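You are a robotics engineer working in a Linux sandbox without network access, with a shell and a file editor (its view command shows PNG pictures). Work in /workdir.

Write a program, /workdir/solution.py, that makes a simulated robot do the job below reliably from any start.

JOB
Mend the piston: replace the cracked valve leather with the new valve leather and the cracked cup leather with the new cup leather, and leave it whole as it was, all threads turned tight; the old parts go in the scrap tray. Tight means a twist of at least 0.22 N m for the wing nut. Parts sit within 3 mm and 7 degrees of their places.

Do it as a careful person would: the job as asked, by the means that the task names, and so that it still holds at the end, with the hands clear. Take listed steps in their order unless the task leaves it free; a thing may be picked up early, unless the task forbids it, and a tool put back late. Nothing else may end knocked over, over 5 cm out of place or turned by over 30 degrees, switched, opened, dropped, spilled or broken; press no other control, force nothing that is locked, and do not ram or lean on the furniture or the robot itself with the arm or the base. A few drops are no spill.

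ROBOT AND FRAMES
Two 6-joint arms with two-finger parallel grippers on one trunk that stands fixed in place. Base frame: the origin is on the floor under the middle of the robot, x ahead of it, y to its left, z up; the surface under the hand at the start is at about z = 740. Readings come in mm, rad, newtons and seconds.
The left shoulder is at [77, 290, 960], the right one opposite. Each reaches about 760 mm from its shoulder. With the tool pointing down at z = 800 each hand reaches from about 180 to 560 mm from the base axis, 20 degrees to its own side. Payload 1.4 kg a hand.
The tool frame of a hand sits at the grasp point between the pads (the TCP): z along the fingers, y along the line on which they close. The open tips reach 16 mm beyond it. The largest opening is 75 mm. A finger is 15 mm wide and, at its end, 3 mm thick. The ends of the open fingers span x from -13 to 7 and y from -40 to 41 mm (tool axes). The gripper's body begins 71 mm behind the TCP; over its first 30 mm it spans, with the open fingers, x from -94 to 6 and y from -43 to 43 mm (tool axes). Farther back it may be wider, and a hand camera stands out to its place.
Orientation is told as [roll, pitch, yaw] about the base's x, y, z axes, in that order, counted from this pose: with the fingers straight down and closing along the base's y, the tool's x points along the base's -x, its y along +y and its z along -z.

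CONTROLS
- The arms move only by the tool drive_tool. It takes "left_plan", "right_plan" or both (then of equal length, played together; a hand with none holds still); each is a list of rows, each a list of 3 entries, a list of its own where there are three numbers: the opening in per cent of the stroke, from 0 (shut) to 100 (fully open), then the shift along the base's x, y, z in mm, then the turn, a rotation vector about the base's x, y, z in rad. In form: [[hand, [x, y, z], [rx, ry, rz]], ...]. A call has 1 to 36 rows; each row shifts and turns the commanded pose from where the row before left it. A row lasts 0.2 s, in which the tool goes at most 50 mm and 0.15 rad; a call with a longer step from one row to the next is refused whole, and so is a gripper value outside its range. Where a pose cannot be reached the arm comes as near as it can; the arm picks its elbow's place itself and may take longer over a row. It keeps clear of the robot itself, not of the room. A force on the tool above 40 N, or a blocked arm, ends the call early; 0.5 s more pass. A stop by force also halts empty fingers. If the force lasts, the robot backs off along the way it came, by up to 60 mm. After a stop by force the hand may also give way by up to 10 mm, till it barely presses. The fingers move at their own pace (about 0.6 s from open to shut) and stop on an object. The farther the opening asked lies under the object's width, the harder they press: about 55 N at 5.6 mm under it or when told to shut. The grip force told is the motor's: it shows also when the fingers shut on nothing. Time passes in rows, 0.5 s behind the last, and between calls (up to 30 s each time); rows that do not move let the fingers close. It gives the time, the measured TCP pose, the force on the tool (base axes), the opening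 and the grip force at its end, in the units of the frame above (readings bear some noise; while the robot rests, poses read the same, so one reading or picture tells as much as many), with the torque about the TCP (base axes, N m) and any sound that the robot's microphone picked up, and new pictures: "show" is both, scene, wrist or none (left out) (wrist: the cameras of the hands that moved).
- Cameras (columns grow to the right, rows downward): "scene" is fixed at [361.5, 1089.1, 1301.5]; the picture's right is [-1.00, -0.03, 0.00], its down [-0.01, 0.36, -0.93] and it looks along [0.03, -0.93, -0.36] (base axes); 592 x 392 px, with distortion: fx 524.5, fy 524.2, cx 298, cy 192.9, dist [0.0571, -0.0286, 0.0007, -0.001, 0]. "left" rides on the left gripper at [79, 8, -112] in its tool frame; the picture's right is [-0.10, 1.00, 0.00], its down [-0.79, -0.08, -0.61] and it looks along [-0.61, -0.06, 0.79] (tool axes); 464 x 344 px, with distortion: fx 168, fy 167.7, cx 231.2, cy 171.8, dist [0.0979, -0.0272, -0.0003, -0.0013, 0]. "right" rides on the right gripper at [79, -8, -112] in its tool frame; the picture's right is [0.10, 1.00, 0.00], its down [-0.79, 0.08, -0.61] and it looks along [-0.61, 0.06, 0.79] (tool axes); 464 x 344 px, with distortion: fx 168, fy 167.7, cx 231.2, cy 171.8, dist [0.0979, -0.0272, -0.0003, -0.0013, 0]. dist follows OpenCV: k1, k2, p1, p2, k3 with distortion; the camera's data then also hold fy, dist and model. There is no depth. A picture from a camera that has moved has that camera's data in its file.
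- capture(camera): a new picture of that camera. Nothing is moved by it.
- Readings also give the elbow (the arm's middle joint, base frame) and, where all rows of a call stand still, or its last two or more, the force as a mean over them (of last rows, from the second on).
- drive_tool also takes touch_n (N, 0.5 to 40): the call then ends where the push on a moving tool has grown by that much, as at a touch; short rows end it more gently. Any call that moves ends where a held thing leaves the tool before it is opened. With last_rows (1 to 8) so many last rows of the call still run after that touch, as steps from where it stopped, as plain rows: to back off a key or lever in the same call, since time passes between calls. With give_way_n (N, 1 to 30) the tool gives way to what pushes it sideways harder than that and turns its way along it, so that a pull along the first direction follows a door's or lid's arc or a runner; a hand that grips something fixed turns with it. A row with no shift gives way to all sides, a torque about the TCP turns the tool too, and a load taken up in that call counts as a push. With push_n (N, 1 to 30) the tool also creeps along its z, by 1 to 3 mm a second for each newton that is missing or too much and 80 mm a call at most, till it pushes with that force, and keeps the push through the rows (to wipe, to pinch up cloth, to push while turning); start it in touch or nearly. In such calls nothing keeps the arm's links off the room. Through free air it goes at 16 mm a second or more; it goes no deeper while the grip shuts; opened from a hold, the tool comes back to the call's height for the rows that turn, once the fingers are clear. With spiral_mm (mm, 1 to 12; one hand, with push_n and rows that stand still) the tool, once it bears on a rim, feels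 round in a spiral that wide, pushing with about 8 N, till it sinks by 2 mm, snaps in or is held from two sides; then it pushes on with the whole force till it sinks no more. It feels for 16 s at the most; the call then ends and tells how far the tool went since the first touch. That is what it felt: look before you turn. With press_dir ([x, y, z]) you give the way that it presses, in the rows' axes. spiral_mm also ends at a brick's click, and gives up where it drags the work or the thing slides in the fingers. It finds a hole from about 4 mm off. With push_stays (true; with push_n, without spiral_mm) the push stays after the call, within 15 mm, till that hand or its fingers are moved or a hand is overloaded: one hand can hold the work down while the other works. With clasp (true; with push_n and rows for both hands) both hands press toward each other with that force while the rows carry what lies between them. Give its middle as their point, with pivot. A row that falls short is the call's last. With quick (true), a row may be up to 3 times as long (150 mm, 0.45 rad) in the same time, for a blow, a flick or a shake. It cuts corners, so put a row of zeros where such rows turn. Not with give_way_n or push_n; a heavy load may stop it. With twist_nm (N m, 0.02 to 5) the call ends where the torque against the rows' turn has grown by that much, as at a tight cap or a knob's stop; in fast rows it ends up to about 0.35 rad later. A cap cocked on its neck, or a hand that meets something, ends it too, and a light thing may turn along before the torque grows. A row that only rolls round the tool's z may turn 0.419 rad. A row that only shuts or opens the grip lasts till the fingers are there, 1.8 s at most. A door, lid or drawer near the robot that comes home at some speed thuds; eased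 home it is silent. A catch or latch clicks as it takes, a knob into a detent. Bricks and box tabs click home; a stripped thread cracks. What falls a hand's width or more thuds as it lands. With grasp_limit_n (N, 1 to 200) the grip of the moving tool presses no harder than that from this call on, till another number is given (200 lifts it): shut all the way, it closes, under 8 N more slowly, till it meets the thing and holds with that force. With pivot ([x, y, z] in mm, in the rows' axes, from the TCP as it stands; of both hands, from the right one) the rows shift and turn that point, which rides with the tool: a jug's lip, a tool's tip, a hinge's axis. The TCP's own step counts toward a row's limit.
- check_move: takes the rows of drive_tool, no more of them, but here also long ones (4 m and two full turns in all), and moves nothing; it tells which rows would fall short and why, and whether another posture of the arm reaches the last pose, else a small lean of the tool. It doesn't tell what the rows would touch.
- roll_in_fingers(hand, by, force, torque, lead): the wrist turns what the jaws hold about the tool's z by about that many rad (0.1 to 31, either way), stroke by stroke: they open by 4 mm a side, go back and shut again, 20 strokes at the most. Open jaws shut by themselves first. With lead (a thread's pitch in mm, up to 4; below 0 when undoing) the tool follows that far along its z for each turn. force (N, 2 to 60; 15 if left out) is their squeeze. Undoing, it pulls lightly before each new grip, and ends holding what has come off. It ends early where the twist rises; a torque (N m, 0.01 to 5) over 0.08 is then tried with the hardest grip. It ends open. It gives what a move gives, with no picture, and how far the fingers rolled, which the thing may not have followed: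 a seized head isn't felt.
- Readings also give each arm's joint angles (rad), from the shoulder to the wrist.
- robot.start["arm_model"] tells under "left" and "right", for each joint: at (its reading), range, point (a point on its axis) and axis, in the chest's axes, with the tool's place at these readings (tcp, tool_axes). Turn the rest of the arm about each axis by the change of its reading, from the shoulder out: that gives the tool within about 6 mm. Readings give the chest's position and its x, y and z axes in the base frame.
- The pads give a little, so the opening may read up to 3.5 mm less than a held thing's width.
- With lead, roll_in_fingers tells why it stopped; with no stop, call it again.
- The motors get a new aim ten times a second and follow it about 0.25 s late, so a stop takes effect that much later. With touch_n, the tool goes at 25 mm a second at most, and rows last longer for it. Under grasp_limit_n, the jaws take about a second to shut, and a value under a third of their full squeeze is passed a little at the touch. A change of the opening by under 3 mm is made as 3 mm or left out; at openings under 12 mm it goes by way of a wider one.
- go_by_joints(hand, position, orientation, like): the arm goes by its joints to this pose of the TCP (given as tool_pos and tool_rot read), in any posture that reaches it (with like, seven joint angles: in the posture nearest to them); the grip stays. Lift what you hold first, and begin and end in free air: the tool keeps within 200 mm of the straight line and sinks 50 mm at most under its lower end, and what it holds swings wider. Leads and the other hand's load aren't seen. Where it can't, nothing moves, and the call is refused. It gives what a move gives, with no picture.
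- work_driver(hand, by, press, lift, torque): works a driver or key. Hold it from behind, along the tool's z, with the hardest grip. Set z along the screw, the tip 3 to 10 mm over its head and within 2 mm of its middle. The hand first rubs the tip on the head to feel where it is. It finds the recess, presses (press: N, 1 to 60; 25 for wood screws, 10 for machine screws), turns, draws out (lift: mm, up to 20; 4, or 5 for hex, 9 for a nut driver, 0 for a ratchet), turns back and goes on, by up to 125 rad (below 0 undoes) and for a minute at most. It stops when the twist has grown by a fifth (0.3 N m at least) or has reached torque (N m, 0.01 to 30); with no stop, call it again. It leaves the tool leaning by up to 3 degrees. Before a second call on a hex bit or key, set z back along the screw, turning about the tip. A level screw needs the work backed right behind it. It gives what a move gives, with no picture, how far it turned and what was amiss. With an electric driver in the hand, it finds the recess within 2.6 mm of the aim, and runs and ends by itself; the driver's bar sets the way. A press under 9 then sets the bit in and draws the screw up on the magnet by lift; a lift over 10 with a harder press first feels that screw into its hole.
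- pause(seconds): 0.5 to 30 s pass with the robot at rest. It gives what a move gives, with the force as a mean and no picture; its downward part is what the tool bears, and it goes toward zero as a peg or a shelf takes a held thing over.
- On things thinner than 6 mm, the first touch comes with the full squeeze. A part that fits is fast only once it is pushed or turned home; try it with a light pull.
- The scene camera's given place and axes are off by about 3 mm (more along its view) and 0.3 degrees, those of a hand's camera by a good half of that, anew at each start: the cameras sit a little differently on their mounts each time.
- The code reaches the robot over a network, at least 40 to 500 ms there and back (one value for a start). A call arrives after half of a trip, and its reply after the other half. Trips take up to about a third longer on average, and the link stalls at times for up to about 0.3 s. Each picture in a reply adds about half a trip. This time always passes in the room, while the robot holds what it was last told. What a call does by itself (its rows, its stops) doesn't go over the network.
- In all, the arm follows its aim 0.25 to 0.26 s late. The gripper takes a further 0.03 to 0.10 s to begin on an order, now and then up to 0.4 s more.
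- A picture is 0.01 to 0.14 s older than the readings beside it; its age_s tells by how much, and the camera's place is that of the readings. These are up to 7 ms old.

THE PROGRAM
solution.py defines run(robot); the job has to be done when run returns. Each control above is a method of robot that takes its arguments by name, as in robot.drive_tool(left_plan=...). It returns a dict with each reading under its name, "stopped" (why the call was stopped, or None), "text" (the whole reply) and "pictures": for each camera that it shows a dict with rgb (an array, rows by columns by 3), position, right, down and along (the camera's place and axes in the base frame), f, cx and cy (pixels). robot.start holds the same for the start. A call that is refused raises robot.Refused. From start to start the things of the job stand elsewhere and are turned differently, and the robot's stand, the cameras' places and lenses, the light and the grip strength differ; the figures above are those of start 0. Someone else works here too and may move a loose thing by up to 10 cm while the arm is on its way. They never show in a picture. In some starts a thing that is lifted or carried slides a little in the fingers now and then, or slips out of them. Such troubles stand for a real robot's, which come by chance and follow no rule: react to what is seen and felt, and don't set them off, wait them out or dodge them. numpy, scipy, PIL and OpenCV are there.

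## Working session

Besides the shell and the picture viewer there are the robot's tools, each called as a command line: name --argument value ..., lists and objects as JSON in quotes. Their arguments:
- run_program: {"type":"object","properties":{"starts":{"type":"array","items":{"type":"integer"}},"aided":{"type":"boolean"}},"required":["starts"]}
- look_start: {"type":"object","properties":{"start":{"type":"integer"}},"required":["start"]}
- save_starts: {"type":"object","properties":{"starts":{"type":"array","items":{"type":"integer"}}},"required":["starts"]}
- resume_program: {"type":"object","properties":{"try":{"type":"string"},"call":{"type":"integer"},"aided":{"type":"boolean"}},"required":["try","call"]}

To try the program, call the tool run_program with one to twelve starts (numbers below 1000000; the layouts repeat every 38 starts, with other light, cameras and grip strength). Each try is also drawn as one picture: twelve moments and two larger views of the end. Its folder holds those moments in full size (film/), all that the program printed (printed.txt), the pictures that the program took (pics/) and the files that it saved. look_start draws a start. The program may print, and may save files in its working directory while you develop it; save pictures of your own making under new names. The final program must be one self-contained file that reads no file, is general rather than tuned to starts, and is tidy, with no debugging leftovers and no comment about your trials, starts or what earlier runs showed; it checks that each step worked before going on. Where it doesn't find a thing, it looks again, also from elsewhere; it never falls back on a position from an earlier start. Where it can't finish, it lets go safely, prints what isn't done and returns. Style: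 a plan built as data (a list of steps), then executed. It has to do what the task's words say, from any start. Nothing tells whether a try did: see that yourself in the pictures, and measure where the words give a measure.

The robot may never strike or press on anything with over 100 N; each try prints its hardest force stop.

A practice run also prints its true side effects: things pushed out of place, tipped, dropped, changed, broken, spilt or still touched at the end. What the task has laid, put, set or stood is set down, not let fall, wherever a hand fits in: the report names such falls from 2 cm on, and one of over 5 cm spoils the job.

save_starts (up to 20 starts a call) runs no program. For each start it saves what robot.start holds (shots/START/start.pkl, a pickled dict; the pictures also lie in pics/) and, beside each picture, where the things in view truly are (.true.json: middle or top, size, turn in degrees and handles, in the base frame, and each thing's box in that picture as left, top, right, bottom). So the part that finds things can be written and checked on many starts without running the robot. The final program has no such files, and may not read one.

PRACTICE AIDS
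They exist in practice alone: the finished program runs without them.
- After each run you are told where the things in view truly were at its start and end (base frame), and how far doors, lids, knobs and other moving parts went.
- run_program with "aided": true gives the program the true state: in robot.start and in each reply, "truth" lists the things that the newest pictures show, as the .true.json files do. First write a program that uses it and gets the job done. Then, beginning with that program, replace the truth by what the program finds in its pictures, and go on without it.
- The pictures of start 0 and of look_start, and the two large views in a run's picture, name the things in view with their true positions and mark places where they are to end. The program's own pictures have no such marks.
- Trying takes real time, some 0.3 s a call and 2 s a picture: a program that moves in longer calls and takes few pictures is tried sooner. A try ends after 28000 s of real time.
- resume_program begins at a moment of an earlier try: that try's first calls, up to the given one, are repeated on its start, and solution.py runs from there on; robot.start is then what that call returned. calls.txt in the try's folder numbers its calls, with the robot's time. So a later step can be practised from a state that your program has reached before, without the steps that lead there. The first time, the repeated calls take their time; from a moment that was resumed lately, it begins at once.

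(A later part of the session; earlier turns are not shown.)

View /workdir/start0/pics/000_scene.png

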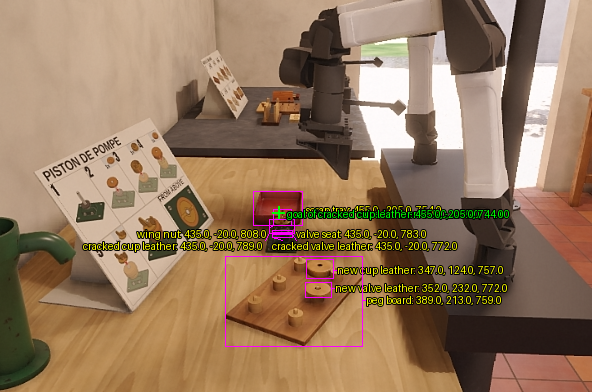

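```bash
cd /workdir; grep -v '^   #' runs/014_start0/notes.txt | grep -v 'nut on rod' | cut -c1-190 | awk 'NR>25' | grep -v '^  L.* r st [0-9.]* tr' | head -150
```

```text
  G52 r st 0.78 bd 0.43 ncup? 0.43(65,-40,22)T90/0 nval? 0.47(327,-266,-12)T52/0
  G54 r st 0.96 bd 0.63 ncup? 0.80(2,2,0) nval? 0.59(2,3,-0)
  G57 l st 0.90 tr 0.89 bd 0.80 ncup 0.69(2,2,0) nval 0.60(4,3,2)T4/0
STEP take off the wing nut t 296.4 # 57
  L64 r st 0.85 bd 0.51
 CLASP 16.4 54.8 ([435.0, -20.0, 808.0], -90.0, 0, [796.0, 820.0])
 CLASP 16.4 55.4 ([435.0, -20.0, 808.0], -53.0, 0, [796.0, 820.0])
 CLASP 16.4 55.1 ([435.0, -20.0, 809.0], 127.0, 0, [797.0, 821.0])
 CLASP 16.4 55.0 ([435.0, -20.0, 810.0], -53.0, 0, [798.0, 822.0])
 CLASP 16.4 55.2 ([435.0, -20.0, 810.0], 127.0, 0, [798.0, 822.0])
 CLASP 16.4 55.1 ([435.0, -20.0, 811.0], -53.0, 0, [799.0, 823.0])
 CLASP 16.4 55.3 ([435.0, -20.0, 812.0], 126.0, 0, [800.0, 824.0])
 CLASP 16.4 54.3 ([435.0, -20.0, 813.0], -54.0, 0, [801.0, 825.0])
 CLASP 16.4 55.4 ([435.0, -20.0, 813.0], 126.0, 0, [801.0, 825.0])
 CLASP 16.4 54.9 ([435.0, -20.0, 814.0], -54.0, 0, [802.0, 826.0])
 CLASP 16.4 54.8 ([435.0, -20.0, 815.0], 126.0, 0, [803.0, 827.0])
 CLASP 16.4 55.4 ([435.0, -20.0, 816.0], -54.0, 0, [804.0, 828.0])
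 CLASP 16.4 55.4 ([435.0, -20.0, 816.0], 127.0, 0, [804.0, 828.0])
  L144 r nut* 0.71(1,-0,0) st 0.89 bd 0.60
 PUT table_spots [ 4.55  0.45 23.31] [-0.3   0.   -0.96]
  G146 r nut* 0.70(-1,1,1) st 0.87 tr 0.38 bd 0.82
 LETGO lag 2.5 ([350.0, -18.0, 752.0], -135.0, 0, [740.0, 764.0])
  G152 r st 0.92 tr 0.63 bd 0.71 nut 0.80(-1,1,0) nut@rod 0.00
STEP put the cracked cup leather in the scrap tray t 478.6 # 152
 TAKE cracked cup leather right yaw 0.52 pitch 0.30 slack 18 cost 2.1 [433.02 -25.69 800.56] ([435.0, -20.0, 789.0], -90.0, 0, [781.0, 796.0])
  G154 r st 0.95 tr 0.70 bd 0.50 nut 0.78(-1,2,0) ncup 0.71(2,2,0)
  G157 r st 0.96 tr 0.68 bd 0.56 nut 0.82(-1,2,0) ncup 0.67(2,2,0)
 CLASP 56.2 8.8 ([435.0, -21.0, 789.0], -90.0, 0, [781.0, 796.0])
  L162 r ocup* 0.79(-0,0,-1) st 0.98 tr 0.72 bd 0.52 nut 0.76(-1,2,0) ncup 0.63(2,2,0)
 PUT tray_spots [ 3.06  0.41 19.  ] [-0.29  0.   -0.96]
  G164 r ocup* 0.80(-2,-1,-0) tr 0.90
 LETGO lag 1.4 ([472.0, -236.0, 751.0], -158.0, 0, [744.0, 759.0])
  G170 r tr 0.95 ocup 0.84(-2,-1,0) ocup@rod 0.00
STEP take off the valve seat t 522.6 # 170
 TAKE valve seat right yaw 0.52 pitch 0.30 slack 18 cost 1.6 [432.87 -25.66 793.06] ([435.0, -20.0, 783.0], -90.0, 0, [774.0, 792.0])
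  G172 r st 0.95 tr 0.76 bd 0.52 nut 0.80(-1,2,0) ncup 0.72(2,2,0)
  G175 r st 0.93 tr 0.79 bd 0.52 nut 0.80(-1,2,0) ncup 0.67(2,2,0)
 CLASP 48.0 33.0 ([435.0, -20.0, 783.0], -90.0, 0, [774.0, 793.0])
  L180 r seat* 0.77(-0,1,-0) st 0.95 tr 0.65 bd 0.50 nut 0.75(-1,2,0) ncup 0.68(2,2,0)
 PUT table_spots [ 3.34  0.4  18.9 ] [-0.3   0.   -0.96]
  G182 r seat* 0.69(-2,1,0) st 0.86 tr 0.98 bd 0.72
 LETGO lag 2.2 ([350.0, -98.0, 749.0], -77.0, 0, [740.0, 758.0])
  G188 r st 0.91 tr 0.98 bd 0.89 seat 0.84(-3,1,-0)T180/0 seat@rod 0.06
 TAKE valve seat right yaw 0.52 pitch 0.80 slack 18 cost 24.5 [ 341.27 -105.86  759.39] ([351.0, -98.0, 749.0], -77.0, 0, [740.0, 758.0])
  G190 r st 0.62 tr 0.80 bd 0.55
  G193 r st 0.35 tr 0.92 bd 0.53
 CLASP 48.4 32.6 ([351.0, -97.0, 749.0], -77.0, 0, [740.0, 758.0])
  L198 r seat* 0.56(-2,-1,1)T178/2 tr 0.97 bd 0.57
 PUT table_spots [-6.5   0.01  5.2 ] [ 0.72 -0.    0.69]
  G200 r seat* 0.62(-2,1,4)T95/85 st 0.92 tr 0.71
 LETGO lag 4.8 ([351.0, -96.0, 765.0], 30.0, 87, [734.0, 796.0])
  G206 r st 0.98 tr 0.82 seat 0.65(-2,0,1)T90/90 seat@rod 0.17
 TAKE valve seat right yaw -1.08 pitch -0.70 slack 10 cost 7.6 [ 345.09 -106.16  772.03] ([344.0, -98.0, 764.0], 30.0, 90, [730.0, 798.0])
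  G208 r st 0.98 bd 0.84 nut 0.75(-0,1,0) seat 0.47(-1,2,-1)T93/90
  G214 r st 0.96 bd 0.90 nut 0.73(-1,2,0) seat 0.41(-2,-3,14)T94/90WRONG
!! While trying to take off the valve seat: the valve seat cannot be taken as planned.
 TAKE valve seat right yaw -1.05 pitch -0.60 slack 18 cost 8.0 [ 344.38 -108.72  785.99] ([344.0, -98.0, 764.0], 30.0, 90, [730.0, 798.0])
  G217 r st 0.98 bd 0.90 nut 0.70(-0,2,0) seat 0.70(-1,1,0)T90/90
  G220 r st 0.96 bd 0.92 nut 0.71(-0,2,0) seat 0.65(-1,1,0)T90/90
 CLASP 48.4 32.8 ([349.0, -96.0, 764.0], 29.0, 90, [731.0, 798.0])
  L227 r seat* 0.53(-7,-0,-4)T91/92 st 0.96 bd 0.98 nut 0.73(-1,2,0)
 PUT table_spots [ 4.2  -4.69 17.64] [-0.86 -0.04 -0.51]
  G229 r seat* 0.59(5,3,2)T6/178 tr 0.43 bd 0.44
!! While trying to take off the valve seat: the right arm was held up (stopped in row 7 (right hand): the force on the tool passed its limit at 42 N (the readings are from after the stop); t
 PUT table_spots [ 2.66 -2.49 19.44] [-0.86 -0.04 -0.51]
  G234 r seat* 0.59(-3,-2,0)T11/175 tr 0.75 bd 0.53
 LETGO lag -7.7 ([348.0, -100.0, 752.0], 148.0, 175, [741.0, 764.0])
  G240 r st 0.57 tr 0.72 bd 0.51 seat 0.78(1,1,0)T180/180 seat@rod 0.17
 TAKE valve seat right yaw 0.52 pitch 0.80 slack 18 cost 24.5 [ 342.68 -105.91  759.79] ([349.0, -99.0, 749.0], 148.0, 180, [740.0, 758.0])
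  G242 r st 0.70 tr 0.84 bd 0.57
  G245 r st 0.20 tr 0.92 bd 0.51
 CLASP 48.4 35.1 ([350.0, -99.0, 749.0], 149.0, 180, [740.0, 758.0])
  L250 r seat* 0.59(1,1,0)T179/178 tr 0.96 bd 0.45
 PUT table_spots [-5.99  0.51  6.42] [0.71 0.02 0.71]
  G252 r seat* 0.75(-2,1,0)T96/95 st 0.95 tr 0.67
 LETGO lag 1.7 ([331.0, -95.0, 765.0], -148.0, 94, [732.0, 798.0])
  G258 r st 0.94 tr 0.61 seat 0.71(-2,1,-1)T90/90 seat@rod 0.06
 TAKE valve seat right yaw -1.06 pitch -0.60 slack 18 cost 7.6 [ 329.05 -108.87  777.52] ([325.0, -96.0, 765.0], -150.0, 90, [736.0, 793.0])
  G260 r st 0.97 bd 0.84 nut 0.72(-0,1,0) seat 0.55(-1,1,-1)T91/90
  G263 r st 0.95 bd 0.93 nut 0.73(-1,1,0) seat 0.50(-2,1,-0)T90/90
 CLASP 47.6 36.3 ([325.0, -96.0, 764.0], -149.0, 90, [735.0, 793.0])
  L267 r seat* 0.51(-1,2,-1)T89/89 st 0.96 bd 0.80 nut 0.75(-1,1,0)
 PUT table_spots [ 9.06  0.45 23.03] [-0.82  0.   -0.57]
  G269 r seat* 0.69(-1,2,0)T6/6 st 0.58 tr 0.68 bd 0.48
 LETGO lag 0.2 ([330.0, -98.0, 750.0], -41.0, 3, [740.0, 761.0])
  G275 r st 0.63 tr 0.86 bd 0.49 seat 0.77(-0,3,-0) seat@rod 0.04
STEP put the cracked valve leather in the scrap tray t 781.7 # 275
 TAKE cracked valve leather right yaw 0.52 pitch 0.30 slack 18 cost 2.4 [432.66 -25.56 783.06] ([435.0, -20.0, 772.0], -90.0, 0, [770.0, 775.0])
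  G277 r st 0.93 tr 0.70 bd 0.51 nut 0.81(-1,1,0) ncup 0.71(1,2,0)
  G281 r st 0.93 tr 0.74 bd 0.51 nut 0.81(-1,1,0)
 CLASP 47.2 21.5 ([434.0, -20.0, 772.0], -90.0, 0, [770.0, 775.0])
  L287 r oval* 0.69(-1,-0,0) st 0.95 tr 0.72 bd 0.52 nut 0.75(-1,1,0) ncup 0.76(1,2,0)
 PUT tray_spots [ 1.95  0.47 13.07] [-0.3   0.   -0.96]
  G289 r oval* 0.82(-3,-1,1) st 0.89 tr 0.88 ocup 0.86(-3,-1,0)
 LETGO lag 2.1 ([439.0, -176.0, 751.0], -119.0, 0, [749.0, 753.0])
  G295 r st 0.89 tr 0.88 ocup 0.90(-3,-1,0) oval 0.85(-2,-1,0) oval@rod 0.00
STEP put the new valve leather on the rod t 831.7 # 295
 TAKE new valve leather left yaw 5.24 pitch 0.30 slack 18 cost 1.3 [355.9  234.58 785.08] ([352.0, 232.0, 772.0], -117.0, 0, [770.0, 774.0])
  G298 l st 0.81 bd 0.69(6,1) nval 0.68(5,2,0)
  G302 l bd 0.70(6,1) nval 0.60(5,2,0)
 CLASP 47.2 21.3 ([352.0, 232.0, 773.0], -117.0, 0, [771.0, 775.0])
  L306 l nval* 0.76(6,1,-1) st 0.86 bd 0.72(6,2)
 PUT rod_spots [-0.68 -0.41 13.74] [-0.28  0.   -0.96]
  G308 l nval* 0.63(0,-1,0) st 0.94 tr 0.83 nut 0.45(-2,4,-0)T12/0 seat 0.72(-3,3,-0) oval 0.75(-4,-3,0)
  G311 l nval* 0.66(0,-1,-1) st 0.97 tr 0.88 nut 0.71(-1,2,0) seat 0.72(-3,3,-0)
 LETGO lag 2.0 ([435.0, -20.0, 773.0], -99.0, 1, [770.0, 775.0])
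  G318 l st 0.93 tr 0.91 nut 0.73(-1,2,0) seat 0.70(-3,3,-0) nval 0.81(0,-1,0) nval@rod 0.70
STEP put the valve seat back t 885.7 # 318
 TAKE valve seat right yaw 0.52 pitch 0.15 slack 18 cost 0.4 [ 330.16 -105.1   758.4 ] ([330.0, -99.0, 749.0], -41.0, 0, [740.0, 758.0])
  G321 r st 0.89 tr 0.98 bd 0.83(6,1) seat 0.71(-2,3,-0) ocup 0.82(-5,-1,0) oval 0.66(-3,-0,-0)
  G324 r st 0.87 tr 0.95 bd 0.83(5,1) seat 0.69(-3,3,-0)
 CLASP 48.4 33.1 ([330.0, -99.0, 749.0], -41.0, 0, [740.0, 758.0])
  L330 r seat* 0.69(-2,3,-0) st 0.88 tr 0.99 bd 0.87(5,1) oval 0.65(-3,-1,-0)
 PUT rod_spots [ 1.15  0.71 18.73] [-0.15  0.   -0.99]
  G332 r seat* 0.72(0,0,-1) st 0.94 tr 0.78 bd 0.60(6,2) nut 0.68(-1,2,0) ncup 0.76(3,3,0)
  G337 r seat* 0.70(1,1,-1) st 0.95 tr 0.81 bd 0.59(6,2) nut 0.69(-0,2,-0) ncup 0.73(3,3,0)
 LETGO lag 1.8 ([436.0, -20.0, 784.0], -42.0, 0, [774.0, 793.0])
  G346 r st 0.96 tr 0.77 bd 0.57(6,2) nut 0.70(-1,2,0) ncup 0.75(3,3,0) seat 0.57(-1,0,1) seat@rod 0.60
STEP put the new cup leather on the rod t 957.0 # 346
 TAKE new cup leather left yaw 5.76 pitch 0.45 slack 18 cost 1.7 [350.17 121.68 769.03] ([347.0, 124.0, 757.0], 123.0, 0, [750.0, 764.0])
  G349 l st 0.83 tr 0.81 bd 0.53(6,1) ncup 0.85(4,2,0)
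  G352 l st 0.69 bd 0.51(6,1) ncup 0.59(3,2,0)
 CLASP 53.4 15.0 ([347.0, 125.0, 757.0], 123.0, 0, [750.0, 765.0])
  L357 l ncup* 0.46(5,1,-0) st 0.69 tr 0.87 bd 0.60(5,1) nut 0.68(-0,2,-0)
 PUT rod_spots [ 2.84 -0.2  19.79] [-0.44  0.   -0.9 ]
  G359 l ncup* 0.51(-0,-0,-0) st 0.95 tr 0.82 oval 0.70(-2,-3,0)T5/0
  G362 l ncup* 0.41(1,-1,1)T8/1 st 0.93 tr 0.81 oval 0.66(-2,-4,-1)T6/0
!! While trying to put the new cup leather on the rod: the new cup leather does not go down to its place.
 PUT table_spots [ 0.53  0.03 19.13] [-0.3  -0.02 -0.95]
  G371 l ncup* 0.59(3,2,-2)T3/3 st 0.84 bd 0.53 nut 0.62(-3,5,-0)
 LETGO lag 3.1 ([304.0, 46.0, 750.0], 114.0, 1, [742.0, 758.0])
  G377 l st 0.84 tr 0.67 bd 0.62 nut 0.57(-2,4,-0) ncup 0.79(1,3,0) ncup@rod 0.06
 TAKE new cup leather right yaw 1.05 pitch 0.30 slack 18 cost 1.6 [305.86  40.81 758.9 ] ([303.0, 48.0, 747.0], 114.0, 0, [740.0, 754.0])
  G380 r st 0.88 bd 0.42 nut 0.83(-1,2,0) ncup 0.49(1,3,0)
  G384 r st 0.89 bd 0.45 nut 0.77(-1,2,0) ncup 0.54(1,3,0)
 CLASP 52.6 10.4 ([303.0, 47.0, 747.0], 114.0, 0, [740.0, 755.0])
  L388 r ncup* 0.72(1,4,-0) st 0.85 bd 0.35 nut 0.82(-0,2,0)
 PUT rod_spots [ 3.44  0.52 18.92] [-0.29 -0.   -0.96]
  G390 r ncup* 0.75(1,1,-1) st 0.92 bd 0.64 nut 0.71(-0,2,-0)
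  G393 r ncup* 0.72(1,1,-2) st 0.93 bd 0.66(5,2) nut 0.65(-0,2,-0)
 LETGO lag 0.9 ([436.0, -20.0, 789.0], 124.0, 1, [781.0, 797.0])
  G403 r st 0.92 bd 0.61(5,2) nut 0.65(-0,2,-0) ncup 0.41(-1,0,-1) ncup@rod 0.61
STEP put the wing nut back t 1100.2 # 403
 TAKE wing nut right yaw 0.78 pitch 0.30 slack 18 cost 1.9 [351.21 -25.82 763.47] ([350.0, -18.0, 752.0], -135.0, 0, [740.0, 764.0])
  G405 r st 0.89 tr 0.56 bd 0.70(5,1) nut 0.76(-1,2,0)
  G409 r st 0.89 tr 0.37 bd 0.78 nut 0.69(-1,2,0)
 CLASP 16.4 55.5 ([350.0, -18.0, 752.0], -134.0, 0, [740.0, 764.0])
  L414 r nut* 0.72(-0,3,-0) st 0.87 tr 0.41 bd 0.82
 PUT rod_spots [ 2.99  0.6  23.66] [-0.29 -0.   -0.96]
  G416 r nut* 0.63(0,1,-2) st 0.85 bd 0.63(5,1)
```

```bash
cd /workdir; grep -n -A14 'G362 ' runs/014_start0/notes.txt | cut -c1-220; grep -A14 'G393 ' runs/014_start0/notes.txt | cut -c1-220; grep -A32 'STEP put the new cup' runs/014_start22/notes.txt | cut -c1-220
```

```text
542:  G362 l ncup* 0.41(1,-1,1)T8/1 st 0.93 tr 0.81 oval 0.66(-2,-4,-1)T6/0
543-   #363 t1001.2 l 13r g0 d[0.8 0.3 0.5] rz-0.00  -> [436.0, -10.5, 825.3] F [-0.5, 0.9, 0.1] Tz 0.04 w 52.6 12.0  [('stops so far', '1, the hardest at 42 N')]
544-   #364 t1004.2 l 12r g0 d[-1.   0.7 -1.5] rz0.00  -> [433.9, -8.4, 821.1] F [0.4, -0.1, 0.4] Tz 0.0 w 52.6 12.7  [('stops so far', '1, the hardest at 42 N')]
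545-   #365 t1007.3 l 12r g0 d[ 0.6 -0.8  1.5] rz-0.00  -> [435.0, -9.5, 821.2] F [2.0, -1.1, 0.0] Tz 0.0 w 52.6 11.6  [('stops so far', '1, the hardest at 42 N')]
546-   #366 t1010.3 l 12r g0 d[-0.2 -0.   1.4] rz-0.00  -> [434.1, -9.6, 825.2] F [-0.7, 0.4, -0.4] Tz 0.0 w 52.6 12.4  [('stops so far', '1, the hardest at 42 N')]
547-   #367 t1015.0 l 20r g0 d[  0.3   0.1 -15.4] rz0.00  -> [434.9, -10.6, 811.7] F [-0.9, 0.9, -0.5] Tz -0.02 w 52.6 12.2  [('stops so far', '1, the hardest at 42 N')]
548-   #368 t1017.6 l 10r g0 d[ -0.2   0.1 -15.5] rz-0.00  -> [436.2, -10.2, 806.5] F [1.1, -2.2, 3.5] Tz 0.06 w 52.6 12.2  [('stops so far', '1, the hardest at 42 N')]
549-!! While trying to put the new cup leather on the rod: the new cup leather does not go down to its place.
550-   #369 t1022.2 l 20r g0 d[ 2.5 -0.8 48.8] rz0.00  -> [436.0, -9.4, 840.9] F [-0.7, -0.8, -1.2] Tz 0.02 w 56.2 18.1  [('stops so far', '1, the hardest at 42 N')]
551- PUT table_spots [ 0.53  0.03 19.13] [-0.3  -0.02 -0.95]
552-   #370 t1026.2 l 15r g0 d[-132.7   68.8  -73.4] rz-0.26  -> [305.0, 59.7, 774.9] F [0.2, -0.9, 0.9] Tz 0.05 w 56.2 17.9  [('stops so far', '1, the hardest at 42 N')]
553-   #371 capture left
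554-  G371 l ncup* 0.59(3,2,-2)T3/3 st 0.84 bd 0.53 nut 0.62(-3,5,-0)
555-   #372 t1027.3 l 1r g0 d[-0.9 -2.   1.9] rz0.04  -> [302.6, 58.6, 771.2] F [1.7, -0.8, -0.4] Tz -0.07 w 56.2 18.3  [('stops so far', '1, the hardest at 42 N')]
556-   #373 t1029.9 l 10r g0 d[  0.1   0.3 -16.5] rz0.00  -> [304.9, 56.6, 757.6] F [0.5, 0.2, 0.8] Tz 0.0 w 56.2 18.0  [('stops so far', '1, the hardest at 42 N')]
  G393 r ncup* 0.72(1,1,-2) st 0.93 bd 0.66(5,2) nut 0.65(-0,2,-0)
   #394 t1079.1 r 12r g0 d[-1.   1.2 -0.4] rz-0.10  -> [430.8, -16.3, 829.9] F [-1.3, -1.1, -0.8] Tz -0.02 w 52.6 10.8  [('stops so far', '1, the hardest at 42 N')]
   #395 t1082.1 r 12r g0 d[1.2 0.  0.8] rz0.00  -> [432.7, -16.0, 832.8] F [-1.1, -2.2, -0.5] Tz 0.0 w 52.6 10.8  [('stops so far', '1, the hardest at 42 N')]
   #396 t1085.1 r 12r g0 d[-0.2 -0.1 -1.2] rz-0.00  -> [431.5, -16.2, 829.7] F [-5.0, -2.5, -0.8] Tz 0.0 w 52.6 10.9  [('stops so far', '1, the hardest at 42 N')]
   #397 t1088.1 r 12r g0 d[ 0.7 -0.   0.9] rz0.00  -> [433.5, -15.7, 831.0] F [0.5, 1.0, -0.1] Tz 0.02 w 52.6 10.5  [('stops so far', '1, the hardest at 42 N')]
   #398 t1092.5 r 19r g0 d[ -0.3  -0.2 -14. ] rz0.00  -> [433.2, -16.1, 818.5] F [-1.9, -1.6, -0.3] Tz -0.02 w 52.6 10.2  [('stops so far', '1, the hardest at 42 N')]
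   #399 t1095.1 r 10r g0 d[  0.2  -0.  -15.6] rz-0.00  -> [433.6, -15.9, 802.3] F [1.2, 0.7, 0.6] Tz -0.01 w 55.8 17.8  [('stops so far', '1, the hardest at 42 N')]
 LETGO lag 0.9 ([436.0, -20.0, 789.0], 124.0, 1, [781.0, 797.0])
   #400 t1096.2 r 1r g68 d[0. 0. 0.] rz0.00 {'grasp_limit_n': 200} -> [433.5, -15.8, 802.4] F [-0.1, 0.2, -0.7] Tz -0.01 w 67.9 0.0  [('stops so far', '1, the hardest at 42 N')]
   #401 t1099.4 r 13r g68 d[ 1.   0.4 28.4] rz0.00  -> [433.7, -16.5, 828.2] F [-3.7, -2.0, -0.9] Tz -0.01 w 67.9 0.0  [('stops so far', '1, the hardest at 42 N')]
   #402 t1100.2 r 1r g75 d[0. 0. 0.] rz0.00 {'grasp_limit_n': 200} -> [433.8, -16.1, 828.4] F [0.8, -0.4, 0.6] Tz -0.05 w 74.9 0.1  [('stops so far', '1, the hardest at 42 N')]
   #403 capture right
  G403 r st 0.92 bd 0.61(5,2) nut 0.65(-0,2,-0) ncup 0.41(-1,0,-1) ncup@rod 0.61
STEP put the wing nut back t 1100.2 # 403
 TAKE wing nut right yaw 0.78 pitch 0.30 slack 18 cost 1.9 [351.21 -25.82 763.47] ([350.0, -18.0, 752.0], -135.0, 0, [740.0, 764.0])
STEP put the new cup leather on the rod t 753.1 # 299
 TAKE new cup leather left yaw 5.76 pitch 0.45 slack 18 cost 2.5 [339.49 138.3  759.  ] ([334.0, 142.0, 747.0], 80.0, 0, [740.0, 754.0])
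   #300 t762.5 r 30r g75 d[-142.4 -391.   135. ] rz-0.39  -> [295.6, -411.0, 961.5] F [0.4, 0.7, -0.8] Tz -0.03 w 75.0 0.0  
   #301 t768.3 l 26r g75 d[  51.1 -273.1 -178.9] rz-0.93  -> [334.0, 145.2, 781.9] F [-0.2, -0.1, 1.3] Tz 0.01 w 74.7 0.0  
   #302 capture left
  G302 l st 0.51 tr 0.42 bd 0.44 ncup 0.84(6,2,-3)
   #303 t769.4 l 1r g75 d[-0.7  0.4 -0.5] rz-0.00  -> [333.5, 146.7, 780.7] F [1.5, -2.0, -0.6] Tz 0.01 w 74.7 0.0  
   #304 t773.5 l 18r g75 d[  0.    0.2 -25.1] rz0.00  -> [333.4, 146.9, 755.8] F [0.0, -0.5, -0.3] Tz 0.01 w 74.7 0.1  
   #305 capture left
  G305 l st 0.41 bd 0.50 ncup 0.65(7,2,-3)
   #306 t776.8 l 12r g75 d[0.3 0.1 0.4] rz-0.00  -> [332.6, 147.8, 754.7] F [-1.1, -0.6, 0.5] Tz 0.0 w 74.7 0.1  
   #307 t779.8 l 12r g75 d[ 0.9 -0.4  1.4] rz0.00  -> [334.6, 147.8, 757.1] F [-0.2, 1.0, 0.1] Tz 0.02 w 74.7 0.1  
   #308 t782.7 l 12r g75 d[-0.1 -0.2 -0.2] rz0.00  -> [334.5, 147.4, 756.8] F [-0.1, -0.5, -0.4] Tz -0.03 w 74.7 0.1  
   #309 t784.9 l 1r g0 d[0. 0. 0.] rz0.00 {'grasp_limit_n': 14.0} -> [334.8, 147.9, 756.8] F [0.9, -0.3, 0.0] Tz 0.02 w 53.0 10.5  
 CLASP 53.0 10.5 ([335.0, 143.0, 747.0], 80.0, 0, [740.0, 755.0])
   #310 t787.5 l 10r g0 d[ 0.8  0.5 18.4] rz0.00  -> [334.7, 147.5, 774.9] F [-0.1, 1.0, -0.2] Tz -0.02 w 53.0 9.6  
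   #311 capture left
  L311 l ncup* 0.55(7,2,-3) st 0.50 tr 0.74 bd 0.43
 PUT rod_spots [ 5.9  -0.22 22.17] [-0.45  0.   -0.89]
   #312 t791.6 l 16r g0 d[  96.1 -164.6   72.8] rz0.15  -> [431.5, -16.8, 850.5] F [-1.4, 1.6, -0.4] Tz -0.05 w 53.0 10.2  
   #313 capture left
  G313 l ncup* 0.60(-0,-0,0) st 0.94 tr 0.86 bd 0.39 ocup 0.70(-1,-0,0) oval 0.79(-2,-1,-0)
   #314 t792.7 l 1r g0 d[3.7 1.1 0.5] rz-0.03  -> [434.2, -17.8, 850.4] F [-1.8, 1.4, 0.0] Tz -0.02 w 53.0 10.3  
   #315 t795.9 l 13r g0 d[ -0.2   0.2 -18.5] rz-0.00  -> [434.8, -16.5, 829.7] F [-0.5, 0.1, -0.2] Tz -0.03 w 53.0 10.4  
   #316 capture left
  G316 l ncup* 0.59(-0,0,-0) st 0.92 tr 0.83 bd 0.33 ocup 0.67(-1,-1,0)
   #317 t799.2 l 12r g0 d[ 1.2  1.  -0.5] rz0.13  -> [436.7, -14.9, 828.9] F [-0.2, -0.4, -0.9] Tz -0.02 w 53.0 9.8  
   #318 t802.2 l 12r g0 d[-0.7 -0.  -0. ] rz-0.00  -> [436.0, -15.3, 830.0] F [0.1, -1.4, 0.1] Tz -0.01 w 53.0 10.0  
   #319 t805.1 l 12r g0 d[-0.3  0.1 -0.4] rz-0.00  -> [435.3, -14.6, 827.7] F [-1.4, 0.2, -0.6] Tz 0.02 w 53.0 10.4  
   #320 t808.1 l 12r g0 d[-0.  -0.1  0.5] rz0.00  -> [435.6, -14.7, 829.1] F [-0.8, 1.1, -0.7] Tz -0.01 w 53.0 10.6  
   #321 t812.5 l 19r g0 d[ -0.3  -0.  -14. ] rz-0.00  -> [434.7, -15.3, 815.2] F [0.6, -0.3, -0.5] Tz -0.01 w 53.0 9.8  
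   #322 t815.1 l 10r g0 d[ -0.2   0.1 -15.5] rz-0.00  -> [435.3, -14.5, 800.7] F [-4.2, 5.5, 0.4] Tz 0.02 w 56.1 17.4  
 LETGO lag 1.1 ([435.0, -19.0, 789.0], 94.0, 0, [782.0, 796.0])
```

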